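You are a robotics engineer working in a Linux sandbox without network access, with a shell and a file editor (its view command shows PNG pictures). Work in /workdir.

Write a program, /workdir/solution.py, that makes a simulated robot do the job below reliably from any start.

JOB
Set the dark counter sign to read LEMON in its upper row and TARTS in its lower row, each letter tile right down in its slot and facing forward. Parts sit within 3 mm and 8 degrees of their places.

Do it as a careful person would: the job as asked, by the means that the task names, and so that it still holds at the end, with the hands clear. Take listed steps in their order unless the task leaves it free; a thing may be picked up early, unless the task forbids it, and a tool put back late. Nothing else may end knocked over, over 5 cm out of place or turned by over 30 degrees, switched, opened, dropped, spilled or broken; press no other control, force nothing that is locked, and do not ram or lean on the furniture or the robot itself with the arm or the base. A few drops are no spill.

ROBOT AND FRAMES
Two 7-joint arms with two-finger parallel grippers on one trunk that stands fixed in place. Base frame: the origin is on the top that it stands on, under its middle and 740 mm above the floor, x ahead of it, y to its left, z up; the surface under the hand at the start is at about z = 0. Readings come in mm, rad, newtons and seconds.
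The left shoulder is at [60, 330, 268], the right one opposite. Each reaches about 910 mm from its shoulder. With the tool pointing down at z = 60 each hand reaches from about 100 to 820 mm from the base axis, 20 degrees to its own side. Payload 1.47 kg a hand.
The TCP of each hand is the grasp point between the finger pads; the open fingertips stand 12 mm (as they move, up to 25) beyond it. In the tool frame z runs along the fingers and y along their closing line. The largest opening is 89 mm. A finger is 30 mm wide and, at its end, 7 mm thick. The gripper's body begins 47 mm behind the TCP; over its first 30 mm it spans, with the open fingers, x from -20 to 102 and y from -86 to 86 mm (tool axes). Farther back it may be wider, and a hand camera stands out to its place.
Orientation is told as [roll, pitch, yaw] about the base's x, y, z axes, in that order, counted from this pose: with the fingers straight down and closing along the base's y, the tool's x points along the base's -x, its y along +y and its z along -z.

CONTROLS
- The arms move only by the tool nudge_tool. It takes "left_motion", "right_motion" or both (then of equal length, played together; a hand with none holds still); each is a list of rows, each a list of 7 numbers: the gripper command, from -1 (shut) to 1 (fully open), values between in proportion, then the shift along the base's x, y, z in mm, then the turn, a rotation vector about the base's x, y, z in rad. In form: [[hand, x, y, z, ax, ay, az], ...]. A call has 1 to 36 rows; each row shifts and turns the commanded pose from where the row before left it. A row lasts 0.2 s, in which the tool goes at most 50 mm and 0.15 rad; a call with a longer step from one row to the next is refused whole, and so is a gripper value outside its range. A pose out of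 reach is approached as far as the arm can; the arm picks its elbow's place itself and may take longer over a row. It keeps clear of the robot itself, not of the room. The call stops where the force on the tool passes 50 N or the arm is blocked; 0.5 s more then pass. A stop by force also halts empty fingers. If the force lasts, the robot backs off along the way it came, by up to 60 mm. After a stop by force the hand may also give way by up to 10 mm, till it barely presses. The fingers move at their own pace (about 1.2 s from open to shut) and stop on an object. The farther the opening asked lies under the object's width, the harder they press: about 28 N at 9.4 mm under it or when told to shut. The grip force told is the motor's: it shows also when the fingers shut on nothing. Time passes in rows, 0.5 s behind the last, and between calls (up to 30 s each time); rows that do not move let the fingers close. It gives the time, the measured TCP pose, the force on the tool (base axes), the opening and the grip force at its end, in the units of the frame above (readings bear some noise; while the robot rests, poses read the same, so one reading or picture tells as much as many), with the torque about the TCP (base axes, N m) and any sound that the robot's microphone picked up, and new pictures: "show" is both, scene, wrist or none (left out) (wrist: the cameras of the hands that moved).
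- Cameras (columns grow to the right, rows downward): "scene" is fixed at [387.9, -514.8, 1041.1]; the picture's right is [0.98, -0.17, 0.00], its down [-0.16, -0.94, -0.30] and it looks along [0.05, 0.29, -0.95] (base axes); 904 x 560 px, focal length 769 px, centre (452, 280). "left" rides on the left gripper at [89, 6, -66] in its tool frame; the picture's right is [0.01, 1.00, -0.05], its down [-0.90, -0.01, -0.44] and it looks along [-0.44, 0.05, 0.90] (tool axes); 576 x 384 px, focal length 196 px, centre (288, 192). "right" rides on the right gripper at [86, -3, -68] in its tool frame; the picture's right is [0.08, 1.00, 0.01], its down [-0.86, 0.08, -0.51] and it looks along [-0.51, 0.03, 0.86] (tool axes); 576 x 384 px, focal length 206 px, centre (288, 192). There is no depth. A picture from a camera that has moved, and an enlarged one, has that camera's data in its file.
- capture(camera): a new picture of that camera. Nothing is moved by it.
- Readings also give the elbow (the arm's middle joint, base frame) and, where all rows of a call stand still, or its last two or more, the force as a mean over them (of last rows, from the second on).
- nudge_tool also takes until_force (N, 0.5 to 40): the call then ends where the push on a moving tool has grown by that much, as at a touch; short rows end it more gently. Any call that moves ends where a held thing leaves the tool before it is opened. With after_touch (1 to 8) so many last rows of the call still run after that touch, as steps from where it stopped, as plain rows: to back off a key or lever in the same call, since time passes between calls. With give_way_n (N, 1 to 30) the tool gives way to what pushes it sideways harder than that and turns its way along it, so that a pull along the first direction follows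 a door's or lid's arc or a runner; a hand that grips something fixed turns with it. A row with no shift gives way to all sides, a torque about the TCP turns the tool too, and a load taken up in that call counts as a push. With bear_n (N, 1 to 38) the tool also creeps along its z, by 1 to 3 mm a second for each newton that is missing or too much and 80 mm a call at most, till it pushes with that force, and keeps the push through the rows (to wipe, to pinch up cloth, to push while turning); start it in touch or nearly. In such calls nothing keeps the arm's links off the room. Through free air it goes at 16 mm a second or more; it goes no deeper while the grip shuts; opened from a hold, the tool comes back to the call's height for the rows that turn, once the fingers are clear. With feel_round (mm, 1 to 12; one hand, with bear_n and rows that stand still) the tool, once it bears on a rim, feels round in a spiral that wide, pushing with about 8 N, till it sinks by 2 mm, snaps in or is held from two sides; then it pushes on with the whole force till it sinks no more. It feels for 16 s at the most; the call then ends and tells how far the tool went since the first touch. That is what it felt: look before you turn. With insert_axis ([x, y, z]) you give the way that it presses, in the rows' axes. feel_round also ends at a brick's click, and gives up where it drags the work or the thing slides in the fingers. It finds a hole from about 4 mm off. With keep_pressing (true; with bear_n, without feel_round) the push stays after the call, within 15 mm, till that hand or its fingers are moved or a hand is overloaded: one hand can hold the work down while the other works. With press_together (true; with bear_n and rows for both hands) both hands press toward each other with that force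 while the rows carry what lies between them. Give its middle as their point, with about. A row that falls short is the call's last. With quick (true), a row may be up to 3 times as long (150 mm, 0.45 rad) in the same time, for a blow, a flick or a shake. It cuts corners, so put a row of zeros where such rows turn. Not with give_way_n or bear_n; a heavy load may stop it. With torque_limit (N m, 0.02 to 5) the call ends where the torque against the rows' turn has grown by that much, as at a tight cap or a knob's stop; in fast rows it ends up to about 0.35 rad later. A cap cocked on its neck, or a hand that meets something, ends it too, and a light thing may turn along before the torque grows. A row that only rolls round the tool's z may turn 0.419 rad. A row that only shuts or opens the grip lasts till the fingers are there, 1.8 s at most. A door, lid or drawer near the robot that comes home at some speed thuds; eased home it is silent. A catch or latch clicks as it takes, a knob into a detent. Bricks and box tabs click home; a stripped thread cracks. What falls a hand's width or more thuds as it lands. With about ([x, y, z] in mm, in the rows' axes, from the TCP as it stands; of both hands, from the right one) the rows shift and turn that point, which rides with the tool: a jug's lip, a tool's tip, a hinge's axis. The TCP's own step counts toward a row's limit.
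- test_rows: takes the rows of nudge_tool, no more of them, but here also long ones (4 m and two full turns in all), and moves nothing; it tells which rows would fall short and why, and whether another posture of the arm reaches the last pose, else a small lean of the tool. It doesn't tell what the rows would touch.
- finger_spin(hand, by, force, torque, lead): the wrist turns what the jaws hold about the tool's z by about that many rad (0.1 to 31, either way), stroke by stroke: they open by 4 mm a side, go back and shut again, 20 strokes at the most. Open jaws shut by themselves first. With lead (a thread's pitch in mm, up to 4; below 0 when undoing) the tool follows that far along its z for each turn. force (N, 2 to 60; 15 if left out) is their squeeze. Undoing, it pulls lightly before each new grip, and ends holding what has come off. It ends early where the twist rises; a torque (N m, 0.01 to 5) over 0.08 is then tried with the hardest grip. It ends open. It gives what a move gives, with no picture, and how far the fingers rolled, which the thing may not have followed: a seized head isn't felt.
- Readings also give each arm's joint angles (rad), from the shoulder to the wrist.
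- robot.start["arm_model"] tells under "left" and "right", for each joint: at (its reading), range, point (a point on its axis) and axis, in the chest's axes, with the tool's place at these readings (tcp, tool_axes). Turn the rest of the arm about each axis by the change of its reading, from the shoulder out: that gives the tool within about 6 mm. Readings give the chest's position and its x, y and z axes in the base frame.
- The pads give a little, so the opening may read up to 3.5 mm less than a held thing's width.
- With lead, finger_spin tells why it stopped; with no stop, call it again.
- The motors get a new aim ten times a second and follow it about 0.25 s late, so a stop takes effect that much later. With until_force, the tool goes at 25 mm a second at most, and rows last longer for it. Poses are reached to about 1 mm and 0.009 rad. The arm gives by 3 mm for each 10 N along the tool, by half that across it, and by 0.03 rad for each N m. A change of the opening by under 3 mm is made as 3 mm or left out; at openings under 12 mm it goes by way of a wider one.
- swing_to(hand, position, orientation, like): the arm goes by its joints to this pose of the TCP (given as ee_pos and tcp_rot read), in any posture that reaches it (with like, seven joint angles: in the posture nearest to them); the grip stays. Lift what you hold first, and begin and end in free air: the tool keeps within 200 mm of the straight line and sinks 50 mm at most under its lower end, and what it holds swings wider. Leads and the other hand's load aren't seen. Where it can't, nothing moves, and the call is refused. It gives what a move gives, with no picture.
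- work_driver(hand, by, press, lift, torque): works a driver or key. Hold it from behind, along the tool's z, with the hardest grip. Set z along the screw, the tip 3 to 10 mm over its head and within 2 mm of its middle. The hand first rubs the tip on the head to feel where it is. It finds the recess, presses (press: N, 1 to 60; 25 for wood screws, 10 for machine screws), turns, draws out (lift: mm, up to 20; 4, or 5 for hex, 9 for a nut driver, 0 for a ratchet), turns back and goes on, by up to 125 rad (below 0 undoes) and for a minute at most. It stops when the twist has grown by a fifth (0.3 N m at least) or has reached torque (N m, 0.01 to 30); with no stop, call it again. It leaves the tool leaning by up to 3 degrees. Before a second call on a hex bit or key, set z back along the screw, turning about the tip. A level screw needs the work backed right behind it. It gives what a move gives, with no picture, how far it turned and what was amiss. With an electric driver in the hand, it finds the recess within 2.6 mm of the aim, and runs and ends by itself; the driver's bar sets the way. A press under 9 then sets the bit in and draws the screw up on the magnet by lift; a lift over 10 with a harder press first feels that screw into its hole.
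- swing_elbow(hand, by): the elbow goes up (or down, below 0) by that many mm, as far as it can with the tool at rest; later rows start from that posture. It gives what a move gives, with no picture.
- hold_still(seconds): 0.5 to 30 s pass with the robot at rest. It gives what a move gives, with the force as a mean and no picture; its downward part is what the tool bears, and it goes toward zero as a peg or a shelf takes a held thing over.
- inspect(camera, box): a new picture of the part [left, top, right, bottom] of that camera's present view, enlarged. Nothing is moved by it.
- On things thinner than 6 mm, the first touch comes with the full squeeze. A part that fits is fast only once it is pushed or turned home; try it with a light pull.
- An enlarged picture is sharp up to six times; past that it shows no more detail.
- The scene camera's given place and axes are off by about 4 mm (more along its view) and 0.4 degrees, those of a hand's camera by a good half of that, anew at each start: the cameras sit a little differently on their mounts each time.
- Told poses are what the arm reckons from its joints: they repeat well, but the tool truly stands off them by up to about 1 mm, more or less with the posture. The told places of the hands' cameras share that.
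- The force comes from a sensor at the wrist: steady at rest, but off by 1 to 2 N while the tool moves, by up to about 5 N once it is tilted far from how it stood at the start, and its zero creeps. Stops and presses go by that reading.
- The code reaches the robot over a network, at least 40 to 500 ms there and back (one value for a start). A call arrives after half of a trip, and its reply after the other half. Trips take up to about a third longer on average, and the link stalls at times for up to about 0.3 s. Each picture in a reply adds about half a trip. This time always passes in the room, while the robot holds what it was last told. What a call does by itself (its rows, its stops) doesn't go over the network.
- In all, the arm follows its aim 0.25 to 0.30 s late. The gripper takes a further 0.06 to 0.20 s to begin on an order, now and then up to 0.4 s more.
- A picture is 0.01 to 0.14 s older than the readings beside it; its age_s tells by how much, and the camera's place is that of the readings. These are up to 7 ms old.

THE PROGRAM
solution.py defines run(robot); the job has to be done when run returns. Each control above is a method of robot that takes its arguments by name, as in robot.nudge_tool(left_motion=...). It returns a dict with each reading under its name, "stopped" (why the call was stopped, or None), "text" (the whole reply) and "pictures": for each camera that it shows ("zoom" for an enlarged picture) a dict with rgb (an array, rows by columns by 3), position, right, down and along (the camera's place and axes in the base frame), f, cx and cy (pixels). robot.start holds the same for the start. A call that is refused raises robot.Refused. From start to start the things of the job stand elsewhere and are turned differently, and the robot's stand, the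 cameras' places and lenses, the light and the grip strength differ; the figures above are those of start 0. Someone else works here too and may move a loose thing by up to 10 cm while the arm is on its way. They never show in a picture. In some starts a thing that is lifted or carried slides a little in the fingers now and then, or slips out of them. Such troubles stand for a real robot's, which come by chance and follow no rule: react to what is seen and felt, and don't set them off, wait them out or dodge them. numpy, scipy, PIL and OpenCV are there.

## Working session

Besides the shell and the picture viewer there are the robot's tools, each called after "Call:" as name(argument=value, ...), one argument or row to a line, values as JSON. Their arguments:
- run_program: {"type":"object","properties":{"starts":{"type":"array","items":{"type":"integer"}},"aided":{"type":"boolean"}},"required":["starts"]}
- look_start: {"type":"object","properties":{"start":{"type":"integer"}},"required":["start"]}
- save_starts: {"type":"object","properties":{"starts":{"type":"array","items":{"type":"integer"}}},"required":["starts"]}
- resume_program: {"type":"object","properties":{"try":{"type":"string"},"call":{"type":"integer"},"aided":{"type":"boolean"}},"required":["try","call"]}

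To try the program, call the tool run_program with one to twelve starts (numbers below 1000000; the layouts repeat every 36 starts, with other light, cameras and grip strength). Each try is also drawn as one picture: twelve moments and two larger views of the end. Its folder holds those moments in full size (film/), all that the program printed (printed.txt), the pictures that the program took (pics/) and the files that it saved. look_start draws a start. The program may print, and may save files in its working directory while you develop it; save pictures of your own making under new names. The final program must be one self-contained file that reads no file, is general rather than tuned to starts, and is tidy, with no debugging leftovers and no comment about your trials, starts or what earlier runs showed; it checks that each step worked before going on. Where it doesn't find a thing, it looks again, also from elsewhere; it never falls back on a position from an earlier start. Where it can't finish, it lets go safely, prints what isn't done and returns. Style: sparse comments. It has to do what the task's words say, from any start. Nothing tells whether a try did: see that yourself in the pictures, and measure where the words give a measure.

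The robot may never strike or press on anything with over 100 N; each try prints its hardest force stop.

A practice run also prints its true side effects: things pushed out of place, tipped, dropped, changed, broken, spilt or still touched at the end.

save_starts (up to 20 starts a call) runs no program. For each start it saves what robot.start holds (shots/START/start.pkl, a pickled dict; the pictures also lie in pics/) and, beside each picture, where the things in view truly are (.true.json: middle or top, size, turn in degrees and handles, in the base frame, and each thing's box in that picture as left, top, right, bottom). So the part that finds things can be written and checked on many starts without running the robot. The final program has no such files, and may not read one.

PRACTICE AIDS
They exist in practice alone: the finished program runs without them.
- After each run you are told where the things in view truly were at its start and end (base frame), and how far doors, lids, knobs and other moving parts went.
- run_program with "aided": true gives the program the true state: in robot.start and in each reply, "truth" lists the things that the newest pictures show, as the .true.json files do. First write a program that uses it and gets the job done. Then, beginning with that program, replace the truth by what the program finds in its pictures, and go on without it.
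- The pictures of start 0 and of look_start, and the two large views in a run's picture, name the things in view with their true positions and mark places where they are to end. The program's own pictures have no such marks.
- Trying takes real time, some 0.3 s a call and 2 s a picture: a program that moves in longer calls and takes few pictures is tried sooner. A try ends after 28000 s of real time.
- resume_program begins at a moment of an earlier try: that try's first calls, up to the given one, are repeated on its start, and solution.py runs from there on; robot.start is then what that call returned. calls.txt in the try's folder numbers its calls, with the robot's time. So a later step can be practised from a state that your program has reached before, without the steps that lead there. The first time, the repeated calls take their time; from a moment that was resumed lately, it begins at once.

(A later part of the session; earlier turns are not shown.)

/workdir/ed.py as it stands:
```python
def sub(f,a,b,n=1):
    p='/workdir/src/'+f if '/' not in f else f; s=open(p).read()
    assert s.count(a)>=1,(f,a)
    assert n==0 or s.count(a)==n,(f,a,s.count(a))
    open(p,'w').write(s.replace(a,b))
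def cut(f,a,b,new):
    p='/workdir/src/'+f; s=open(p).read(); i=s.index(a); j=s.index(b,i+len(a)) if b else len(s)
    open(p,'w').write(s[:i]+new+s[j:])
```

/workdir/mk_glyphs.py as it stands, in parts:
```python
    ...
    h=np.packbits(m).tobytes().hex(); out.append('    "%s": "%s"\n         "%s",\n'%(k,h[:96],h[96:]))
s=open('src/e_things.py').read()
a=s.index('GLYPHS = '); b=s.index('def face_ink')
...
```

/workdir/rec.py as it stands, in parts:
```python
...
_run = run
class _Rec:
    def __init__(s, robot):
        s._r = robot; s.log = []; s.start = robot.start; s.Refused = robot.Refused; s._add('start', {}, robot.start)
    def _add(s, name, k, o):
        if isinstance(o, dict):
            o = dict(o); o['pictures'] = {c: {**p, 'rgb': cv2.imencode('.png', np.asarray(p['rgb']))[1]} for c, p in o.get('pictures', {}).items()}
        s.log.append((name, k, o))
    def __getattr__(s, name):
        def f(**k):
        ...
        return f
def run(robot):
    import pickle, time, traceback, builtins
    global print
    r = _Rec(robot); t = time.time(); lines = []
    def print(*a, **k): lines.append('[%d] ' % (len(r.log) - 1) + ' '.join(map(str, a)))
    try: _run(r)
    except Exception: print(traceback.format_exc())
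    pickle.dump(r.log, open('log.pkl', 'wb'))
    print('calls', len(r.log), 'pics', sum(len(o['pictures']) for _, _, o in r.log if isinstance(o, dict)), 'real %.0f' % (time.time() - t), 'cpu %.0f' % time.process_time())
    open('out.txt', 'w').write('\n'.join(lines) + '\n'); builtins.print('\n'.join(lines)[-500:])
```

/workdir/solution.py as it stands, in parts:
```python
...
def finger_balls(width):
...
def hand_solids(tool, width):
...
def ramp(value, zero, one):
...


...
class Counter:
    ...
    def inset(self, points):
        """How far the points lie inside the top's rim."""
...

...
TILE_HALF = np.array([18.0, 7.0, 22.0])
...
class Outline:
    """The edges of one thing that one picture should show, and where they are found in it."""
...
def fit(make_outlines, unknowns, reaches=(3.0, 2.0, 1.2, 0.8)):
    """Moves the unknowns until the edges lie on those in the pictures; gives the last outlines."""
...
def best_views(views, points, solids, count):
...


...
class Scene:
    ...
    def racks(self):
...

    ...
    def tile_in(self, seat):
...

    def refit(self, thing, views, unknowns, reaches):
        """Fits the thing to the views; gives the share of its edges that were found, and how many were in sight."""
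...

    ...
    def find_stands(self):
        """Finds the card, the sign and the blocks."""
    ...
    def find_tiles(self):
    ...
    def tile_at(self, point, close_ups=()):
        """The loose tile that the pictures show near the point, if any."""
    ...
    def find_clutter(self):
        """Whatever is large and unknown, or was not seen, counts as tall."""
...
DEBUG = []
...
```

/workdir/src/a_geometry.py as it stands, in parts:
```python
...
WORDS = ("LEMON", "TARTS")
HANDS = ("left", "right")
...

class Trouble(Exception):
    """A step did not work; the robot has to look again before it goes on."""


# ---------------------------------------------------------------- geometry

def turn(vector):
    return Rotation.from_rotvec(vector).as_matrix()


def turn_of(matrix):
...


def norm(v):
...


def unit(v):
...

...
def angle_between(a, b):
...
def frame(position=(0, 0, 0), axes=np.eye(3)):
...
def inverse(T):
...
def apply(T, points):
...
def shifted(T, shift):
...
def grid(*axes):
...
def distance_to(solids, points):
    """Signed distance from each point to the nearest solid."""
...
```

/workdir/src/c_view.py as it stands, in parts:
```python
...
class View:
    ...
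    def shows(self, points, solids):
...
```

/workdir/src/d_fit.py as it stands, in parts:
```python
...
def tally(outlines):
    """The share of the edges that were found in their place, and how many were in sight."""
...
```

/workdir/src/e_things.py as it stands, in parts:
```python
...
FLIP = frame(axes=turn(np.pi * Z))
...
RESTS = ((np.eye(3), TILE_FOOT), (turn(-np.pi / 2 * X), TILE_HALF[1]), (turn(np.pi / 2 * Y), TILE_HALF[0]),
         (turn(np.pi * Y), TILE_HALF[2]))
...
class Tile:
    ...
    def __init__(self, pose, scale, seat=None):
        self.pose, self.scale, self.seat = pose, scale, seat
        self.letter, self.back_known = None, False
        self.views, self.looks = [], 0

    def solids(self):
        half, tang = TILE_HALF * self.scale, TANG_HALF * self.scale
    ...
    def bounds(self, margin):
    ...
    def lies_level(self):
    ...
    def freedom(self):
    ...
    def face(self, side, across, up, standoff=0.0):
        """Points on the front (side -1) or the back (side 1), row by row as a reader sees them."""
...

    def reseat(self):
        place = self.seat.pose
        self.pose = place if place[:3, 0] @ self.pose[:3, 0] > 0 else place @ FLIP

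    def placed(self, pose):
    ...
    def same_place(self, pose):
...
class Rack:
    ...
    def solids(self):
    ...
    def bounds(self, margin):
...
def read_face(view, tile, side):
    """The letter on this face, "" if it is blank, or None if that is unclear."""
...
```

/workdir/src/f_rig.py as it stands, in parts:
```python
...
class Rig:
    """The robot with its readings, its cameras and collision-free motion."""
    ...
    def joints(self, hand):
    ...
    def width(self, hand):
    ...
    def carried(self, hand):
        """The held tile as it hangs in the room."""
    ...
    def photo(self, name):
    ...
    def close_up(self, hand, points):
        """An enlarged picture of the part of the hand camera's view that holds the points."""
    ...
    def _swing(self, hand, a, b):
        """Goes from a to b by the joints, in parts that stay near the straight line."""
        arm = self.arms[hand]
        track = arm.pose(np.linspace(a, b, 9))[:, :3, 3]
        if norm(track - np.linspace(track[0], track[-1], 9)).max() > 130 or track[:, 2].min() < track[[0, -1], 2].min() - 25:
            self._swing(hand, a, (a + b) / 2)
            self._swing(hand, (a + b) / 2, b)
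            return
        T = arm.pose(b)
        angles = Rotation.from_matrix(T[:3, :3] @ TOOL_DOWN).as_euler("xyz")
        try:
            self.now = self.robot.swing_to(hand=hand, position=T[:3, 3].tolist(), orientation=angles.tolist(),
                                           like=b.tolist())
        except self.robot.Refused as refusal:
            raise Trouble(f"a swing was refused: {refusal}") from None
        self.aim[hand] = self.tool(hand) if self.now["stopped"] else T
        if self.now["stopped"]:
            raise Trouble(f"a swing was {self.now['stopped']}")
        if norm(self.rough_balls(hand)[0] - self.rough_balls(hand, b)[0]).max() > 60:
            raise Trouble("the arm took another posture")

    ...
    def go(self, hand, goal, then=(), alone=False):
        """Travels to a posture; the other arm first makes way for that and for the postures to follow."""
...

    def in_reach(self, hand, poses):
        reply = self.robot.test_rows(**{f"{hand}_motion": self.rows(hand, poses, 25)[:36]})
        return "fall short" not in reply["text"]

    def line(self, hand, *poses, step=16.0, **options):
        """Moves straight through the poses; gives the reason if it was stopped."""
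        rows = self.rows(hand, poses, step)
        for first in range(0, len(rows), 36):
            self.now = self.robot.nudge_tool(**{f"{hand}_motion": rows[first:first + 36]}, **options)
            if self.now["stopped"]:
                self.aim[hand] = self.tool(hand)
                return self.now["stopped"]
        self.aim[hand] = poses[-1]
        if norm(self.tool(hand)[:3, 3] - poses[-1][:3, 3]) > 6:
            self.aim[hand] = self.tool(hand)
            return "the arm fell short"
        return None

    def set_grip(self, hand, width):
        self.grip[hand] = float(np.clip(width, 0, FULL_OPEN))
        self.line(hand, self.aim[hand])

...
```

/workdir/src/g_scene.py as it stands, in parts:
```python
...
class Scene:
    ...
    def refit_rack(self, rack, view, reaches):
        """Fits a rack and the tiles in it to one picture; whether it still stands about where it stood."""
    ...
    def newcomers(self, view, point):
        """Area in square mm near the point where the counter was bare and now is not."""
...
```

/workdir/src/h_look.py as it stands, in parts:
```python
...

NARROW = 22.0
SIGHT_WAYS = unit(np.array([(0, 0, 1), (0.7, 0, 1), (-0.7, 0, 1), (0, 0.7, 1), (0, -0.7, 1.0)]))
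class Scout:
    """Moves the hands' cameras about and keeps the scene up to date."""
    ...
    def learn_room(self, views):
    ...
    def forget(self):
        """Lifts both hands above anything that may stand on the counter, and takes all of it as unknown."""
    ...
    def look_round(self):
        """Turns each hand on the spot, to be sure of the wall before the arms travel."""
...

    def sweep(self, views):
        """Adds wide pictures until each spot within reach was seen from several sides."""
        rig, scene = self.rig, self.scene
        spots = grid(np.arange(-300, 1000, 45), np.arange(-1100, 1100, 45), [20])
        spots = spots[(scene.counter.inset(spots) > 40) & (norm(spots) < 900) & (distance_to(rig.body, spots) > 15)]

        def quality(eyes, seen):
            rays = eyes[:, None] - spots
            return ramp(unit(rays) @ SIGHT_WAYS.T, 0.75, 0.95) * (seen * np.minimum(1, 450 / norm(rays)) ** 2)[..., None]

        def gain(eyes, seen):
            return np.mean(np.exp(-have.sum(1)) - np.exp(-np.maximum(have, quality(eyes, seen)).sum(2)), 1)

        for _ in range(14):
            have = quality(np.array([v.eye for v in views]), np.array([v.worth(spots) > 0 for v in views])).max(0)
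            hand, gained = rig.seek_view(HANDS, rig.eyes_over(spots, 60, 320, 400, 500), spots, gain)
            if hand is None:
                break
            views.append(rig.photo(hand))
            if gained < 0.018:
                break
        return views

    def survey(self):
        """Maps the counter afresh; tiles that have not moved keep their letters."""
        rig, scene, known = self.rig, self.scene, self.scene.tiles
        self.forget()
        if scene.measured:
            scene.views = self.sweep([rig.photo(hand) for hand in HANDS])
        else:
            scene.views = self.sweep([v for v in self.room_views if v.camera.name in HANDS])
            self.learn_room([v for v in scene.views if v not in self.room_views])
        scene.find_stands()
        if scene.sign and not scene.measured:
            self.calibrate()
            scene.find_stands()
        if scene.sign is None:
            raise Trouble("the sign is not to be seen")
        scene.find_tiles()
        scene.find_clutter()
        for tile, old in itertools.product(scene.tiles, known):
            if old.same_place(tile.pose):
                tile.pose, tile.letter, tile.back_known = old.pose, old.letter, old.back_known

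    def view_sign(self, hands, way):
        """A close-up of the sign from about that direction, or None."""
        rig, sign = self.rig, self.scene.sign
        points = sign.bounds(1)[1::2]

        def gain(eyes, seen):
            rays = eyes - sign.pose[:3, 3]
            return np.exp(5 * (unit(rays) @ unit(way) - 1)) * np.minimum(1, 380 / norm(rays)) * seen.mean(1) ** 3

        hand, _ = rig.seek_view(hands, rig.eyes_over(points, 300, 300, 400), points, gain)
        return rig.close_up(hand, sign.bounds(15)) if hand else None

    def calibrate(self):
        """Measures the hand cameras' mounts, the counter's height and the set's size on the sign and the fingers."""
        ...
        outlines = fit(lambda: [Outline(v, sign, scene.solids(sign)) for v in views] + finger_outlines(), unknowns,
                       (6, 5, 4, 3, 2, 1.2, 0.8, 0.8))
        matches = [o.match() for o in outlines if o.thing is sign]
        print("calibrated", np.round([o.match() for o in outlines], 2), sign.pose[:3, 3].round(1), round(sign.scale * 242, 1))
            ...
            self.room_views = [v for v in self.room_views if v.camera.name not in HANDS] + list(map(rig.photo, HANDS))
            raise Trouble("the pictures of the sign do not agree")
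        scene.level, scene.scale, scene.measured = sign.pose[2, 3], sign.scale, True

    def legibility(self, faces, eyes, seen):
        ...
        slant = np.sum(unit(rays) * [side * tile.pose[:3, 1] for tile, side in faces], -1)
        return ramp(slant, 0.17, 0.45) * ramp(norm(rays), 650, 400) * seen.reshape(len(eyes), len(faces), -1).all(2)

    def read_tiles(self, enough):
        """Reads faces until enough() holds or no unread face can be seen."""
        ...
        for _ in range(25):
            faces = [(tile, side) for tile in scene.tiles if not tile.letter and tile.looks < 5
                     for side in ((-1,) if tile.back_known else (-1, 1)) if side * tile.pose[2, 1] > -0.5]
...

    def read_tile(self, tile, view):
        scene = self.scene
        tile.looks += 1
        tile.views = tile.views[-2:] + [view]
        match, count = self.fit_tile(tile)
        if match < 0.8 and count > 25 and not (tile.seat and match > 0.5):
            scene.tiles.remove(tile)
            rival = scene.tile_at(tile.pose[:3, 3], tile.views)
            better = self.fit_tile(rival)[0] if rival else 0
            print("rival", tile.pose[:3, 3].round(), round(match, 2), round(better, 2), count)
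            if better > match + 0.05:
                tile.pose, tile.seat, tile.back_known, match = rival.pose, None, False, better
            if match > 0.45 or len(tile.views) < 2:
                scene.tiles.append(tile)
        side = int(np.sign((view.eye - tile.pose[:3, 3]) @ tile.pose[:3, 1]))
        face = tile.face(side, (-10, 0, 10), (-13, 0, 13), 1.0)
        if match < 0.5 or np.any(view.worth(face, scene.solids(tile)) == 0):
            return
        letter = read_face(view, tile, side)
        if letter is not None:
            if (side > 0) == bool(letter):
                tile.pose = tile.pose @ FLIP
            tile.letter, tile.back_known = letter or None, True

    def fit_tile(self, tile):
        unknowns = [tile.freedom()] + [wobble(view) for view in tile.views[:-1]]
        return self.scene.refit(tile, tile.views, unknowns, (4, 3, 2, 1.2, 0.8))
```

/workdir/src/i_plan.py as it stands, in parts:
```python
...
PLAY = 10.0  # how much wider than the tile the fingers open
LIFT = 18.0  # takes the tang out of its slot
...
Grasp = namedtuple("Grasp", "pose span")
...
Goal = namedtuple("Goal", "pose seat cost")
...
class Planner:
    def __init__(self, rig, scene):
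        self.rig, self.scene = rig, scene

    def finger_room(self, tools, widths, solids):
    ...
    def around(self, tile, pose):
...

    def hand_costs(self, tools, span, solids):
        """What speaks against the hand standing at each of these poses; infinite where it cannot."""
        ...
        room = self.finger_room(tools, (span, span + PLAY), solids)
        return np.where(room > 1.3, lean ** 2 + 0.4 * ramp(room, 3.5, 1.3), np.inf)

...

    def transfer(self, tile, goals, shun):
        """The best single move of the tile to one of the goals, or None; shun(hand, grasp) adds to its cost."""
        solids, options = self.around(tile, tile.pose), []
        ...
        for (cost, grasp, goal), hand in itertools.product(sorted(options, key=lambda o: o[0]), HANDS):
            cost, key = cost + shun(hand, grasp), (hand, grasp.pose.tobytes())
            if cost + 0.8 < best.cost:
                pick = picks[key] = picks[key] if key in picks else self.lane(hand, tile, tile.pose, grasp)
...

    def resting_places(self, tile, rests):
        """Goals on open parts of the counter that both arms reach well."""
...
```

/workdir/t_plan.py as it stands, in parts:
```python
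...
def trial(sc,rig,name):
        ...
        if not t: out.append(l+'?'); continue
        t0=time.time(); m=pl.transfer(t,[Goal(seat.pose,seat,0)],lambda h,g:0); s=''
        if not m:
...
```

```bash
cd /workdir && python3 - <<'E'
from ed import *
sub('a_geometry.py','''class Trouble(Exception):
    """A step did not work; the robot has to look again before it goes on."""
''','''class Trouble(Exception):
    """A step did not work."""


class Surprise(Trouble):
    """Things are not as the map has them; the robot has to look again before it goes on."""
''')
sub('f_rig.py','''            raise Trouble(f"a swing was {self.now['stopped']}")''','''            raise Surprise(f"a swing ended early: {self.now['stopped']}")''')
sub('f_rig.py','''    def set_grip(self, hand, width):''','''    def move(self, hand, *poses, **options):
        if stopped := self.line(hand, *poses, **options):
            raise Surprise(f"a move ended early: {stopped}")

    def creep(self, hand, *poses):
        self.move(hand, *poses, step=5.0, until_force=7.0)

    def set_grip(self, hand, width):''')
cut('f_rig.py','    def in_reach(','    def line(','')
sub('e_things.py','''        self.views, self.looks = [], 0
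''','''        self.views, self.looks = [], 0
        self.tries, self.relays, self.home = [], 0, None
''')
sub('e_things.py','''    def reseat(self):''','''    def span(self, way):
        return 2 * self.scale * TILE_HALF[np.abs(way @ self.pose[:3, :3]).argmax()]

    def reseat(self):''')
sub('h_look.py','NARROW = 22.0','NARROW = 23.5')
cut('h_look.py','    def sweep(self','        def quality','''    def sweep(self, views, thorough):
        """Adds wide pictures until each spot within reach was seen from several sides."""
        rig, scene = self.rig, self.scene
        circle = turn(np.outer(np.arange(14) * np.pi / 7, Z)) @ (95, 0, 20)
        spots = np.vstack([grid(np.arange(-300, 1000, 45), np.arange(-1100, 1100, 45), [20]), circle,
                           *(circle + arm.shoulder * (1, 1, 0) for arm in rig.arms.values())])
        spots = spots[(scene.counter.inset(spots) > 40) & (norm(spots) < 900) & (distance_to(rig.body, spots) > 15)]

''')
sub('h_look.py','''        for _ in range(14):
''','''        for _ in range(22):
''')
sub('h_look.py','if gained < 0.018:','if gained < (0.005 if thorough else 0.015):')
cut('h_look.py','    def survey(self','    def view_sign','''    def survey(self, thorough):
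        """Maps the counter afresh; tiles that have not moved keep their letters."""
        rig, scene = self.rig, self.scene
        self.known = scene.tiles or self.known
        self.forget()
        if scene.measured:
            scene.views = self.sweep([rig.photo(hand) for hand in HANDS], thorough)
        else:
            scene.views = self.sweep([v for v in self.room_views if v.camera.name in HANDS], thorough)
            self.learn_room([v for v in scene.views if v not in self.room_views])
        scene.find_stands()
        if scene.sign and not scene.measured:
            self.calibrate()
            scene.find_stands()
        if scene.sign is None:
            raise Surprise("the sign is not to be seen")
        scene.find_tiles()
        scene.find_clutter()
        for k, tile in enumerate(scene.tiles):
            for old in self.known:
                if old.same_place(tile.pose) and bool(old.seat) == bool(tile.seat):
                    scene.tiles[k], old.seat, old.looks = old, tile.seat, 0
                    if old.seat:
                        old.reseat()

''')
sub('h_look.py','''        self.rig, self.scene = rig, scene
''','''        self.rig, self.scene, self.known = rig, scene, []
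''')
sub('h_look.py','raise Trouble("the pictures of the sign','raise Surprise("the pictures of the sign')
sub('h_look.py','''        return ramp(slant, 0.17, 0.45) * ramp(norm(rays), 650, 400) * seen.reshape(len(eyes), len(faces), -1).all(2)''','''        whole = seen.reshape(len(eyes), len(faces), -1).all(2)
        return ramp(slant, 0.17, 0.45) * ramp(norm(rays), 650, 400) * ramp(unit(rays)[..., 2], 0.3, 0.55) * whole''')
cut('h_look.py','    def read_tile(self',None,'''    def read_tile(self, tile, view):
        scene = self.scene
        tile.looks += 1
        tile.views = tile.views[-2:] + [view]
        match, count = self.fit_tile(tile, tile.views)
        if match < (0.55 if tile.seat else 0.8) and count > 25:
            scene.tiles.remove(tile)
            rival = scene.tile_at(tile.pose[:3, 3], tile.views)
            better = self.fit_tile(rival, tile.views)[0] if rival else 0
            print("rival", tile.pose[:3, 3].round(), round(match, 2), round(better, 2), count)
            if better > match + 0.05:
                tile.pose, tile.seat, tile.back_known, match = rival.pose, None, False, better
            if match > 0.45 or len(tile.views) < 2:
                scene.tiles.append(tile)
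        side = int(np.sign((view.eye - tile.pose[:3, 3]) @ tile.pose[:3, 1]))
        if match > 0.5 and view.shows(tile.face(side, (-10, 0, 10), (-13, 0, 13), 1.0), scene.solids(tile)).all():
            letter = read_face(view, tile, side)
            if letter is not None:
                tile.pose = tile.pose @ FLIP if (side > 0) == bool(letter) else tile.pose
                tile.letter, tile.back_known = letter or None, True
        if tile.seat:
            tile.reseat()

    def fit_tile(self, tile, close_ups):
        """Fits the tile to its pictures; gives the tally for the last close-up."""
        others = self.scene.solids(tile)
        if tile.seat:
            views, unknowns = close_ups[-1:], [freedom(tile, (1, 1, 0.5, 0.01, 0.01, 0.02))]
        else:
            views = best_views(self.scene.views, tile.bounds(0), others, 3) + close_ups
            unknowns = [tile.freedom(), *map(wobble, close_ups)]
        outlines = fit(lambda: [Outline(view, tile, others) for view in views], unknowns, (4, 3, 2, 1.2, 0.8))
        return tally([o for o in outlines if o.view is close_ups[-1]])

    def glance(self, hand, tile):
        """A picture of the tile's surroundings, which must hold nothing new."""
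        middle = tile.pose[:3, 3]
        view = self.rig.close_up(hand, middle + grid((-80, 80), (-80, 80), (-middle[2], 0)))
        area = self.scene.newcomers(view, middle)
        if area:
            print("newcomer", area)
        if area > 250 and not any(norm(middle - place) < 20 for place in self.alarms):
            self.alarms.append(middle)
            raise Surprise("something new stands in the way")
        return view

    def confirm(self, tile, view):
        """Refines the tile's pose from a near picture, which must show it in its place."""
        scene, reaches = self.scene, (5, 3, 2, 1.2, 0.8)
        if tile.seat:
            self.confirm_rack(tile.seat.rack, view)
            unknown, reaches = freedom(tile, (0.4, 0.4, 1, 0.01, 0.01, 0.02)), reaches[2:]
        else:
            unknown = tile.freedom() if tile.lies_level() else freedom(tile, (1, 1, 1, 0.03, 0.03, 0.03))
        before = tile.pose
        match, count = scene.refit(tile, [view], [unknown], reaches)
        DEBUG.append(("tile", round(match, 2), count, (tile.pose - before)[:3, 3].round(1), round(57.3 * angle_between(tile.pose, before), 1)))
        found = match > 0.55 and count > 10 and norm((tile.pose - before)[:3, 3]) < (2.5 if tile.seat else 8)
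        if not found:
            tile.pose, tile.letter, tile.back_known, tile.views = before, None, False, []
            raise Surprise("a tile is not seen where it should be")
        if tile.seat:
            tile.reseat()

    def confirm_rack(self, rack, view):
        if not self.scene.refit_rack(rack, view, (5, 3, 2, 1.2, 0.8)):
            raise Surprise("a stand is not seen where it was")

    def see_grip(self, hand, view):
        """Measures how the held tile sits between the fingers; whether the picture shows it clearly."""
        rig, tool, results = self.rig, view.tool, []
        tile = rig.carried(hand)
        expected, axes = tile.pose, tool[:3, :3]
        fingers = hand_solids(tool, tile.span(axes[:, 1]))

        def outlines():
            return [Outline(view, tile, fingers, behind_robot=False)]

        for x, z, pitch in sorted(grid((-8, 0, 8), (-5, 0, 5, 10, 15), (-0.5, -0.25, 0, 0.25, 0.5)),
                                  key=lambda slide: norm(slide * (1, 0.6, 25))):
            tile.pose = tool @ frame((x, 0, z + 15), turn(pitch * Y)) @ frame(-15 * Z) @ inverse(tool) @ expected
            match, count = tally(fit(outlines, [freedom(tile, (2, 0.3, 2, 0.01, 0.06, 0.01), axes)], (5, 3, 2, 1.2, 0.6)))
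            results.append((match * (count > 12), tile.pose))
            if results[-1][0] > 0.85:
                break
        match, pose = max(results, key=lambda r: r[0])
        DEBUG.append(("grip", round(match, 2), len(results), ((pose - expected)[:3, 3] @ axes).round(1), (57.3 * turn_of(pose[:3, :3] @ expected[:3, :3].T) @ axes).round(1)))
        if match > 0.65:
            rig.held[hand].pose = inverse(tool) @ pose
        return match > 0.65
''')
sub('h_look.py','self.rig, self.scene, self.known = rig, scene, []','self.rig, self.scene, self.known, self.alarms = rig, scene, [], []')
sub('i_plan.py','''    def transfer(self, tile, goals, shun):
        """The best single move of the tile to one of the goals, or None; shun(hand, grasp) adds to its cost."""''','''    def transfer(self, tile, goals):
        """The best single move of the tile to one of the goals, or None; grasps that failed on it count less."""''')
sub('i_plan.py','''            cost, key = cost + shun(hand, grasp), (hand, grasp.pose.tobytes())
''','''            cost += sum(0.2 + 0.6 * (angle_between(grasp.pose, tried.pose) < 0.4) for by, tried in tile.tries if by == hand)
            key = hand, grasp.pose.tobytes()
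''')
sub('i_plan.py','''    def resting_places(''','''    def delivery(self, hand, goals):
        """The best (goal, lane) for the tile in this hand, or None."""
        tile = self.rig.held[hand]
        grasp, best, least = Grasp(inverse(tile.pose), tile.span(Y)), None, np.inf
        costs = [goal.cost + self.hand_costs((goal.pose @ grasp.pose)[None], grasp.span, self.around(tile, goal.pose), 1)[0]
                 for goal in goals]
        for k in np.argsort(costs):
            lane = costs[k] + 0.4 < least and self.lane(hand, tile, goals[k].pose, grasp)
            if lane and costs[k] + lane.cost < least:
                best, least = (goals[k], lane), costs[k] + lane.cost
        return best

    def resting_places(''')
sub('i_plan.py','def hand_costs(self, tools, span, solids):','def hand_costs(self, tools, span, solids, margin=1.6):')
sub('i_plan.py','np.where(room > 1.3, lean ** 2 + 0.4 * ramp(room, 3.5, 1.3), np.inf)','np.where(room > margin, lean ** 2 + 0.4 * ramp(room, 4, margin), np.inf)')
s=open('t_plan.py').read().replace(',lambda h,g:0',''); open('t_plan.py','w').write(s)
E
cat > src/j_job.py <<'E'


# ---------------------------------------------------------------- the job

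UPRIGHT = RESTS[:1]
LYING = RESTS[1:3] + tuple((axes @ FLIP[:3, :3], height) for axes, height in RESTS[1:3])


def lane_part(work, lane, start, end):
    """Tool poses along the lane from one height above the grasp to another."""
    ends = np.vstack([0 * Z, lane.bends])
    between = sorted((z for z in ends[:, 2] if min(start, end) < z < max(start, end)), reverse=bool(start > end))
    return [shifted(work, [np.interp(z, ends[:, 2], column) for column in ends.T]) for z in (*between, end)]


def letter_for(seat):
    return WORDS[seat.row][seat.column]


class Setter:
    def __init__(self, robot):
        self.scene = Scene()
        self.rig = Rig(robot, self.scene)
        self.scout, self.planner = Scout(self.rig, self.scene), Planner(self.rig, self.scene)

    def is_set(self, tile):
        return bool(tile and tile.seat and tile.seat.rack is self.scene.sign and tile.letter == letter_for(tile.seat)
                    and angle_between(tile.pose, tile.seat.pose) < 0.1)

    def open_seats(self):
        return [seat for seat in self.scene.sign.seats() if not self.is_set(self.scene.tile_in(seat))]

    def pairs(self):
        """The open seats, each with a tile for it or None."""
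        free, pairs = [tile for tile in self.scene.tiles if not self.is_set(tile)], []
        for seat in self.open_seats():
            tile = min((t for t in free if t.letter == letter_for(seat)), key=lambda t: bool(t.seat), default=None)
            free = [t for t in free if t is not tile]
            pairs.append((seat, tile))
        return pairs

    def holds(self, hand, span):
        return span - 4.5 < self.rig.width(hand) < span + 2

    def leave(self, hand, work, lane):
        rig = self.rig
        height, top = (rig.aim[hand] - work)[2, 3], lane.bends[-1, 2]
        if rig.line(hand, *lane_part(work, lane, height, top)):
            rig.move(hand, *lane_part(work, lane, (rig.aim[hand] - work)[2, 3], top))
            raise Surprise("the way up was interrupted")

    def pick(self, tile, move):
        rig, scout, (hand, grasp, lane, *_) = self.rig, self.scout, move
        tile.tries.append((hand, grasp))
        rig.go(hand, lane.joints[-1], [lane.joints])
        scout.confirm(tile, scout.glance(hand, tile))
        work = tile.pose @ grasp.pose
        hover = tile.bounds(0)[:, 2].max() + 8 - apply(work, finger_balls(grasp.span)[:, :3])[:, 2].min()
        try:
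            rig.grip[hand] = grasp.span + PLAY
            rig.creep(hand, *lane_part(work, lane, np.inf, hover))
            scout.confirm(tile, rig.close_up(hand, tile.bounds(25)))
            work = tile.pose @ grasp.pose
            rig.creep(hand, *lane_part(work, lane, hover, hover - 3), *lane_part(work, lane, hover - 3, 0))
            rig.set_grip(hand, 0)
            DEBUG.append(("width", round(rig.width(hand) - grasp.span, 1), rig.now[f"{hand}_contact_force"]))
            if not self.holds(hand, grasp.span):
                rig.set_grip(hand, grasp.span + PLAY)
                raise Surprise("the fingers did not close squarely on the tile")
            self.scene.tiles.remove(tile)
            rig.held[hand], tile.pose, tile.seat, tile.views = tile, inverse(grasp.pose), None, []
        finally:
            self.leave(hand, work, lane)

    def bring(self, hand, goals):
        """Carries the held tile over a goal, or else over a free place; gives that goal and the lane down to it."""
        rig, planner, tile = self.rig, self.planner, self.rig.held[hand]
        for _ in range(5):
            found = (planner.delivery(hand, goals) or planner.delivery(hand, planner.resting_places(tile, UPRIGHT))
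                     or planner.delivery(hand, planner.resting_places(tile, LYING)))
            if not found:
                raise Surprise("there is no place to put the tile down")
            (goal, lane), planned = found, tile.placed(tile.pose)
            rig.go(hand, lane.joints[-1], [lane.joints])
            if not self.holds(hand, tile.span(Y)):
                raise Surprise("the tile has left the fingers")
            seen = self.scout.see_grip(hand, rig.close_up(hand, rig.carried(hand).bounds(14)))
            if goal.seat and not seen:
                goals = []
            elif norm(tile.bounds(0) - planned.bounds(0)).max() < 2.5:
                break
        return goal, lane

    def put(self, hand, goals):
        rig, scout, tile = self.rig, self.scout, self.rig.held[hand]
        goal, lane = self.bring(hand, goals)
        view = scout.glance(hand, tile.placed(goal.pose))
        if goal.seat:
            scout.confirm_rack(goal.seat.rack, view)
        work = (goal.seat or goal).pose @ inverse(tile.pose)
        try:
            rig.creep(hand, *lane_part(work, lane, np.inf, LIFT + 2))
            work = self.insert(hand, goal.seat) if goal.seat else self.set_down(hand, goal.pose, lane)
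            rig.set_grip(hand, tile.span(Y) + PLAY)
            rig.held[hand], tile.pose, tile.seat = None, (goal.seat or goal).pose, goal.seat
            tile.tries, tile.looks = [], 0
            self.scene.tiles.append(tile)
        finally:
            self.leave(hand, work, lane)
        scout.confirm(tile, rig.close_up(hand, tile.bounds(40)))

    def touch_down(self, hand, work):
        """Lowers the held tile until it bears on something; gives how far above its place that is."""
        rig = self.rig
        rig.line(hand, shifted(work, -2 * Z), step=2.5, until_force=6.0)
        if not self.holds(hand, rig.held[hand].span(Y)):
            raise Surprise("the tile has left the fingers")
        DEBUG.append(("down", (rig.tool(hand) - work)[:3, 3].round(1), rig.now[f"{hand}_contact_force"], rig.now["stopped"]))
        return (rig.tool(hand) - work)[2, 3]

    def insert(self, hand, seat):
        """Lowers the held tile right down into the slot below it; gives the tool's pose there."""
        rig, scout, tile = self.rig, self.scout, self.rig.held[hand]
        for aside in (0 * X, 0 * X, 2 * X, -2 * X):
            view = rig.close_up(hand, np.vstack([tile.placed(seat.pose).bounds(25), rig.carried(hand).bounds(8)]))
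            if not scout.see_grip(hand, view):
                raise Trouble("the held tile is not seen clearly")
            scout.confirm_rack(seat.rack, view)
            work = seat.pose @ frame(aside) @ inverse(tile.pose)
            rig.creep(hand, shifted(work, (LIFT - 2) * Z))
            if self.touch_down(hand, work) < 2:
                return work
            rig.move(hand, shifted(work, (LIFT + 2) * Z))
        raise Surprise("the tile does not go down into its slot")

    def set_down(self, hand, pose, lane):
        rig = self.rig
        self.scout.see_grip(hand, rig.close_up(hand, rig.carried(hand).bounds(14)))
        work = pose @ inverse(rig.held[hand].pose)
        rig.creep(hand, *lane_part(work, lane, LIFT, 10))
        self.touch_down(hand, work)
        return work

    def carry(self, tile, goals):
        """Moves the tile to one of the goals, if one grasp can do that."""
        move = self.planner.transfer(tile, goals)
        if move:
            print("carry", tile.letter, tile.pose[:3, 3].round(), move.hand, round(move.cost, 1), move.grasp.pose[:3, 2].round(1), move.goal.pose[:3, 3].round())
            self.pick(tile, move)
            self.put(move.hand, [move.goal])
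        return bool(move)

    def set_aside(self, tile):
        """Stands the tile, or else lays it, where it can be read and grasped afresh."""
        tile.relays += 1
        return tile.relays <= 6 and any(self.carry(tile, self.planner.resting_places(tile, rests)) for rests in (UPRIGHT, LYING))

    def goals_for(self, tile):
        """The empty seats that this tile belongs in."""
        seats = [seat for seat in self.open_seats() if letter_for(seat) == tile.letter]
        if tile.letter and not seats and tile.home is not None:
            return [Goal(tile.home, None, 0)]
        return [Goal(seat.pose, seat, 0) for seat in seats if self.scene.tile_in(seat) in (None, tile)]

    def urgency(self, seat, tile):
        """Awkward moves come first, while the slots beside them are empty; then the lower row."""
        if seat not in self.urgencies:
            move = self.planner.transfer(tile, [Goal(seat.pose, seat, 0)])
            self.urgencies[seat] = (move.cost if move else 9) + 0.5 * seat.row
        return self.urgencies[seat]

    def advance(self):
        """Makes one move toward the finished sign."""
        scene = self.scene
        self.scout.read_tiles(lambda: all(tile for _, tile in self.pairs()))
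        pairs = self.pairs()
        ready = [(seat, tile) for seat, tile in pairs if tile and scene.tile_in(seat) in (None, tile)]
        missing = "".join(letter_for(seat) for seat, tile in pairs if not tile)
        unread = [tile for tile in scene.tiles if missing and not tile.letter]
        if not pairs or any(self.set_aside(tile) for tile in unread if not tile.seat):
            return
        for seat, tile in sorted(ready, key=lambda pair: -self.urgency(*pair)):
            if self.carry(tile, [Goal(seat.pose, seat, 0)]) or self.set_aside(tile):
                return
        if not any(self.set_aside(scene.tile_in(seat)) for seat, _ in pairs if scene.tile_in(seat)):
            self.thorough = True
            raise Surprise(f"no tile is found for {missing}" if missing else "no grasp is found for the remaining tiles")

    def proofread(self):
        """Reads the sign afresh."""
        tiles = [self.scene.tile_in(seat) for seat in self.scene.sign.seats()]
        for tile in tiles:
            tile.letter, tile.looks, tile.views = None, 0, []
        self.scout.read_tiles(lambda: False, tiles)

    def work(self):
        self.scout.look_round()
        self.thorough, mapped = False, False
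        for _ in range(6):
            try:
                for hand in HANDS:
                    if self.rig.held[hand] and not self.holds(hand, self.rig.held[hand].span(Y)):
                        self.rig.held[hand] = None
                if not mapped:
                    self.scout.survey(self.thorough)
                    mapped, self.urgencies = True, {}
                    print("surveyed", len(self.scene.tiles), self.rig.now["time_s"])
                for hand in HANDS:
                    if self.rig.held[hand]:
                        self.put(hand, self.goals_for(self.rig.held[hand]))
                while self.open_seats():
                    self.advance()
                self.proofread()
                if not self.open_seats():
                    return True
            except Trouble as trouble:
                print(f"Trying again: {trouble}")
                mapped = mapped and not isinstance(trouble, Surprise)
        return False


def run(robot):
    setter = Setter(robot)
    print("done" if setter.work() else "NOT DONE", setter.rig.now["time_s"])
E
python3 - <<'E'
from ed import *
sub('h_look.py','def read_tiles(self, enough):','def read_tiles(self, enough, among=None):')
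sub('h_look.py','for tile in scene.tiles if not tile.letter and tile.looks < 5','for tile in scene.tiles if not tile.letter and tile.looks < 5 and tile in (among or [tile])')
s=open('rec.py').read()
s=s.replace("""    try: _run(r)""","""    class D:
        def append(s, x):
            if isinstance(x[0], str): print('  ', *x)
    globals()['DEBUG'] = D()
    _S = Setter.__init__
    def init(s, robot): _S(s, robot); r.setter = s
    Setter.__init__ = init
    try: _run(r)""")
s=s.replace("s._r = robot; s.log = [];","s._r = robot; s.setter = None; s.states = {}; s.log = [];")
s=s.replace("        s.log.append((name, k, o))","""        s.log.append((name, k, o))
        if s.setter and name in ('inspect', 'capture'): s.states[len(s.log) - 1] = _state(s.setter)""")
s=s.replace("def run(robot):","""def _state(S):
    scene, rig = S.scene, S.rig
    return dict(tiles=[(t.pose,t.letter,t.seat and (scene.racks().index(t.seat.rack),*t.seat[1:])) for t in scene.tiles],racks=[r.pose for r in scene.racks()],card=scene.card and (scene.card.pose,scene.card.scale),clutter=scene.clutter,level=scene.level,scale=scene.scale,counter=vars(scene.counter),errors={h:rig.cameras[h].error for h in HANDS},grey={h:c.to_grey for h,c in rig.cameras.items()},held={h:t and t.pose for h,t in rig.held.items()})
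def run(robot):""")
s=s.replace("pickle.dump(r.log, open('log.pkl', 'wb'))","pickle.dump(r.log, open('log.pkl', 'wb')); r.states[len(r.log)] = _state(r.setter); pickle.dump(r.states, open('states.pkl', 'wb'))")
s=s.replace("builtins.print('\\n'.join(lines)[-500:])","builtins.print('\\n'.join(l[:150] if 'Traceback' not in l else l[-400:] for l in lines if not any(w in l for w in (']    ', 'carry', 'calibrated')))[-900:])")
open('rec.py','w').write(s)
E
cat > build.sh <<'E'
cd /workdir; cat src/*.py rec.py > solution.py; python3 -c "import ast;ast.parse(open('solution.py').read())"; python3 -m pyflakes solution.py 2>/dev/null | head
E
sh build.sh; python3 -c "exec(open('solution.py').read())"; df -h /workdir | tail -1; du -sh runs
```

```text
/dev/vda        252G  2.1G   80G   3% /
435M	runs
```

Call:
run_program(
  starts=[0,29],
  aided=true,
)

```text
start 0: the program ran to its end; ended at 196 s after 113 calls; force stops 0; side effects: sg e0 is still touched; picture: runs/009_start0/film.png
truly, at the start (base frame, mm): counter sign middle [434.0, -139.0, 25.0], turned 134.0 degrees; letter t tile middle [629.0, -504.0, 26.0], turned 93.0 degrees; letter a tile middle [643.0, -225.0, 66.0], turned 129.0 degrees; letter r tile middle [170.0, -108.0, 66.0], turned 104.0 degrees; letter t tile middle [536.0, -409.0, 26.0], turned -122.0 degrees; letter s tile middle [442.0, -366.0, 26.0], turned -29.0 degrees; letter l tile middle [148.0, -24.0, 66.0], turned 105.0 degrees; letter e tile middle [99.0, -37.0, 38.0], turned 105.0 degrees; letter m tile middle [696.0, -294.0, 66.0], turned 129.0 degrees; letter o tile middle [110.0, -79.0, 38.0], turned 104.0 degrees; letter n tile middle [290.0, -158.0, 26.0], turned -60.0 degrees; sign card middle [666.0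, -77.0, 94.0], turned -48.0 degrees; letter c tile middle [159.0, -66.0, 66.0], turned -75.0 degrees; letter h tile middle [181.0, -150.0, 66.0], turned -75.0 degrees; letter p tile middle [669.0, -259.0, 66.0], turned -52.0 degrees; letter block middle [138.0, -94.0, 25.0], turned -75.0 degrees
truly, at the end (base frame, mm): counter sign middle [434.0, -139.0, 25.0], turned 134.0 degrees; letter t tile middle [629.0, -504.0, 26.0], turned 93.0 degrees; letter a tile middle [643.0, -225.0, 66.0], turned 129.0 degrees; letter r tile middle [170.0, -108.0, 66.0], turned 104.0 degrees; letter t tile middle [536.0, -409.0, 26.0], turned -122.0 degrees; letter s tile middle [442.0, -366.0, 26.0], turned -29.0 degrees; letter l tile middle [149.0, -24.0, 66.0], turned 105.0 degrees; letter e tile middle [100.0, -38.0, 226.0], turned 105.0 degrees; letter m tile middle [696.0, -294.0, 66.0], turned 129.0 degrees; letter o tile middle [110.0, -79.0, 38.0], turned 104.0 degrees; letter n tile middle [290.0, -158.0, 26.0], turned -60.0 degrees; letter c tile middle [159.0, -66.0, 66.0], turned -75.0 degrees; letter h tile middle [181.0, -150.0, 66.0], turned -75.0 degrees; letter block middle [138.0, -94.0, 25.0], turned -75.0 degrees
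[66] surveyed 14 118.2
[76] Trying another viewpoint: no free way for the arm
[76] Trying another viewpoint: no free way for the arm
[108] Trying again: a swing was refused: it found no way there; nothing moved
[109] Trying again: a swing was refused: it found no way there; nothing moved
[110] Trying again: a swing was refused: it found no way there; nothing moved
[111] Trying again: a swing was refused: it found no way there; nothing moved
[112] Trying again: a swing was refused: it found no way there; nothing moved
[113] Trying again: a swing was refused: it found no way there; nothing moved
[113] NOT DONE 194.9
[113] calls 114 pics 50 real 164 cpu 49

start 29: the program ran to its end; ended at 641 s after 373 calls; force stops 0; side effects: sg t1 is still touched; picture: runs/009_start29/film.png
truly, at the start (base frame, mm): counter sign middle [423.0, 110.0, 18.0], turned -31.0 degrees; letter t tile middle [53.0, 74.0, 19.0], turned -47.0 degrees; letter a tile middle [785.0, 180.0, 59.0], turned -15.0 degrees; letter r tile middle [268.0, -74.0, 59.0], turned 3.0 degrees; letter t tile middle [195.0, 135.0, 19.0], turned -131.0 degrees; letter s tile middle [279.0, 164.0, 19.0], turned -36.0 degrees; letter l tile middle [757.0, 240.0, 30.0], turned -15.0 degrees; letter e tile middle [798.0, 229.0, 30.0], turned 165.0 degrees; letter m tile middle [702.0, 202.0, 59.0], turned 165.0 degrees; letter o tile middle [181.0, -78.0, 59.0], turned 3.0 degrees; letter n tile middle [591.0, 166.0, 19.0], turned 161.0 degrees; letter h tile middle [660.0, 213.0, 59.0], turned 165.0 degrees; sign card middle [413.0, -246.0, 81.0], turned -161.0 degrees; letter p tile middle [225.0, -76.0, 59.0], turned -177.0 degrees; letter c tile middle [743.0, 191.0, 59.0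], turned 165.0 degrees; letter block middle [730.0, 223.0, 18.0], turned 165.0 degrees
truly, at the end (base frame, mm): counter sign middle [422.0, 111.0, 18.0], turned -32.0 degrees; letter t tile middle [-41.0, 98.0, 336.0], turned 9.0 degrees; letter a tile middle [785.0, 180.0, 59.0], turned -15.0 degrees; letter r tile middle [268.0, -74.0, 59.0], turned 3.0 degrees; letter t tile middle [195.0, 135.0, 19.0], turned -131.0 degrees; letter s tile middle [279.0, 164.0, 19.0], turned -36.0 degrees; letter l tile middle [757.0, 240.0, 30.0], turned -15.0 degrees; letter e tile middle [798.0, 229.0, 30.0], turned 165.0 degrees; letter m tile middle [702.0, 202.0, 59.0], turned 165.0 degrees; letter o tile middle [181.0, -78.0, 59.0], turned 3.0 degrees; letter n tile middle [591.0, 166.0, 19.0], turned 161.0 degrees; letter u tile middle [138.0, -80.0, 59.0], turned -177.0 degrees; letter p tile middle [225.0, -76.0, 59.0], turned -177.0 degrees; letter block middle [202.0, -50.0, 18.0], turned -177.0 degrees
make way
[289] Trying another viewpoint: the other arm cannot make way
[291] Trying another viewpoint: the other arm cannot make way
[291] Trying another viewpoint: the other arm cannot make way
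[293] Trying another viewpoint: the other arm cannot make way
[293] Trying another viewpoint: the other arm cannot make way
[293] Trying another viewpoint: the other arm cannot make way
[299] Trying another viewpoint: the other arm cannot make way
[299] Trying another viewpoint: the other arm cannot make way
[301] surveyed 14 501.6
[303] Trying again: the other arm cannot make way
[338] Trying again: the tile does not go down into its slot
[369] Trying another viewpoint: the other arm cannot make way
[369] Trying another viewpoint: the other arm cannot make way
[373] surveyed 13 640.9
[373] Trying again: no free way past the other arm
[373] NOT DONE 640.9
[373] calls 374 pics 138 real 663 cpu 180
```

```bash
cd /workdir && cut -c1-170 runs/009_start0/out.txt | head -20; grep -v viewpoint runs/009_start29/out.txt | cut -c1-190 | head -70
```

```text
[66] calibrated [0.95 0.94 0.95 1.   0.94 0.99 0.94 0.97 1.   1.   1.   1.  ] [ 435.3 -138.8   -0.8] 227.8
[66] surveyed 14 118.2
[76] Trying another viewpoint: no free way for the arm
[76] Trying another viewpoint: no free way for the arm
[96] carry E [100. -38.  43.] right 1.1 [ 0.3  0.  -1. ] [ 446. -189.   71.]
[101]    rack 1.0 261 [-0.8  0.2  1.3] 0.0
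[101]    tile 1.0 28 [ 0.2 -0.4  0.6] 0.9
[103]    rack 0.99 198 [-0.  -0.1  1.1] 0.1
[103]    tile 1.0 24 [ 0.  -0.2 -0. ] 0.8
[105]    width 0.1 [-0.2, 0.1, 0.1]
[108] Trying again: a swing was refused: it found no way there; nothing moved
[109] Trying again: a swing was refused: it found no way there; nothing moved
[110] Trying again: a swing was refused: it found no way there; nothing moved
[111] Trying again: a swing was refused: it found no way there; nothing moved
[112] Trying again: a swing was refused: it found no way there; nothing moved
[113] Trying again: a swing was refused: it found no way there; nothing moved
[113] NOT DONE 194.9
[113] calls 114 pics 50 real 164 cpu 49
[79] calibrated [0.95 0.99 1.   0.97 1.   0.97 0.97 1.   1.   1.   1.   1.  ] [423.3 110.2  -8.4] 227.6
[79] surveyed 14 133.7
[112] carry T [54. 75. 24.] right 1.3 [ 0.3  0.  -1. ] [448.  67.  35.]
[115]    tile 1.0 45 [ 0.2 -0.1  0. ] 0.2
[117]    tile 1.0 45 [-0.4 -0.2  0. ] 0.3
[119]    width 0.1 [-1.0, 0.4, -0.1]
[122]    grip 0.88 1 [ 3.3 -0.2 -2.9] [ 0.   0.3 -0.1]
[124]    grip 0.91 1 [-0.3 -0.2 -0.2] [ 0.2 -0.5 -0.1]
[125]    rack 0.99 91 [0.2 0.4 0.4] 0.1
[127]    grip 1.0 1 [-1.5 -0.4  3.8] [ 0.5 -3.4 -0.1]
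[127]    rack 1.0 48 [-0.3  0.2  0.7] 0.1
[129]    down [ 0.2  0.1 10.6] [-1.0, -0.1, 0.0] stopped in row 5 (right hand): the force on the tool changed by as much as was asked; the commanded pose now lies on the row's line, as far a
[131]    grip 1.0 1 [-0.3 -0.4 -0.3] [-0.1 -0.2 -0.1]
[131]    rack 1.0 45 [-0.1 -0.   0.6] 0.0
[133]    down [ 0.3  0.2 10.7] [-1.3, -0.4, -0.1] stopped in row 5 (right hand): the force on the tool changed by as much as was asked; the commanded pose now lies on the row's line, as far 
[135]    grip 1.0 1 [-0.4 -0.6 -0.2] [ 0.2 -0.  -0.2]
[135]    rack 1.0 45 [0.1 0.1 0.6] 0.0
[137]    down [-0.1 -0.4 10.8] [-1.8, -0.1, 0.0] stopped in row 5 (right hand): the force on the tool changed by as much as was asked; the commanded pose now lies on the row's line, as far a
[139]    grip 1.0 1 [ 0.1 -0.5 -0.5] [ 0.1 -0.  -0.1]
[139]    rack 1.0 44 [ 0.2 -0.2  0.6] 0.0
[141]    down [ 0.3  0.4 13. ] [-1.4, 0.4, 0.2] stopped in row 5 (right hand): the force on the tool changed by as much as was asked; the commanded pose now lies on the row's line, as far al
[143] Trying again: the tile does not go down into its slot
[178] surveyed 13 293.0
[180]    grip 1.0 3 [-1.3 -0.2 11.4] [ 0.1 -0.9  0. ]
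[182]    grip 1.0 1 [-0.6 -0.6  0.2] [ 0.2  0.2 -0.2]
[183]    rack 1.0 87 [0.2 0.  0.6] 0.3
[185]    grip 1.0 1 [-0.  -0.6 -0.6] [ 0.1 -0.1  0.1]
[185]    rack 1.0 42 [-0.1  0.   0.5] 0.0
[187]    down [-0.1  0.1  9.7] [-1.1, -0.1, -0.5] stopped in row 6 (right hand): the force on the tool changed by as much as was asked; the commanded pose now lies on the row's line, as far 
[189]    grip 1.0 1 [-0.2  0.3 -0.3] [-0.8 -0.1  0.3]
[189]    rack 1.0 41 [-0.2 -0.1  0.6] 0.0
[191]    down [ 0.2 -0.3 10.2] [-0.8, 0.1, 0.0] stopped in row 6 (right hand): the force on the tool changed by as much as was asked; the commanded pose now lies on the row's line, as far al
[193]    grip 1.0 1 [-0.  -0.4 -0.8] [-0.2 -0.1 -0.1]
[193]    rack 1.0 42 [0.  0.1 0.7] 0.0
[195]    down [-0.4  0.  10. ] [-1.4, 0.2, -0.5] stopped in row 5 (right hand): the force on the tool changed by as much as was asked; the commanded pose now lies on the row's line, as far a
[197]    grip 1.0 1 [-0.2  0.1  0. ] [-0.3 -0.4  0.2]
[197]    rack 1.0 42 [ 0.1 -0.2  0.5] 0.0
[199]    down [ 1.3 -0.6 10.9] [-0.6, -0.4, -0.2] stopped in row 5 (right hand): the force on the tool changed by as much as was asked; the commanded pose now lies on the row's line, as far 
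[201] Trying again: the tile does not go down into its slot
[238] surveyed 14 391.5
[242] Trying again: the tile has left the fingers
[301] surveyed 14 501.6
[303] carry T [243.  40.  -2.] left 4.7 [ 0.   0.9 -0.5] [337. 136.  35.]
[303] Trying again: the other arm cannot make way
[303] carry T [243.  40.  -2.] right 4.9 [ 0.   0.9 -0.5] [337. 136.  35.]
[307]    tile 1.0 58 [ 0.2 -1.   0. ] 0.1
[309]    tile 0.91 56 [-1.5 -0.4  0. ] 0.2
[311]    width 0.2 [0.4, 1.0, -0.6]
[317]    grip 1.0 1 [ 1.4 -0.2 -2.7] [-0.3  0.4 -0.2]
[319]    grip 1.0 1 [ 0.5 -0.2  0. ] [-0.2  0.2 -0.3]
[320]    rack 1.0 97 [-0.5 -0.8  0. ] 0.1
[322]    grip 0.92 1 [-1.1  0.2 -0.6] [-0.  -0.9 -0. ]
[322]    rack 1.0 51 [-0.4 -0.3  0.7] 0.3
[324]    down [ 0.1 -1.2 13. ] [-1.3, 0.1, -1.6] stopped in row 4 (right hand): the force on the tool changed by as much as was asked; the commanded pose now lies on the row's line, as far a
[326]    grip 0.98 1 [ 0.5 -0.  -0.4] [0.5 0.3 0.4]
[326]    rack 1.0 53 [-0.1  0.4  0.5] 0.1
[328]    down [ 1.2  1.2 16.3] [-1.1, 0.9, -0.2] stopped in row 4 (right hand): the force on the tool changed by as much as was asked; the commanded pose now lies on the row's line, as far a
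[330]    grip 0.96 1 [-0.  -0.5  0.1] [ 0.  -0.2 -0. ]
[330]    rack 1.0 58 [-0.1 -0.   0.7] 0.1
[332]    down [-1.2 -0.2 12.3] [0.2, 0.5, -3.9] stopped in row 4 (right hand): the force on the tool changed by as much as was asked; the commanded pose now lies on the row's line, as far al
[334]    grip 1.0 1 [ 0.2 -0.3  0. ] [-0.   0.1 -0.1]
[334]    rack 1.0 52 [-0.1  0.6  0.5] 0.1
[336]    down [ 0.3 -0.4 16.2] [-0.9, 1.1, 0.1] stopped in row 4 (right hand): the force on the tool changed by as much as was asked; the commanded pose now lies on the row's line, as far al
[338] Trying again: the tile does not go down into its slot
[373] surveyed 13 640.9
[373] Trying again: no free way past the other arm
[373] NOT DONE 640.9
[373] calls 374 pics 138 real 663 cpu 180
```

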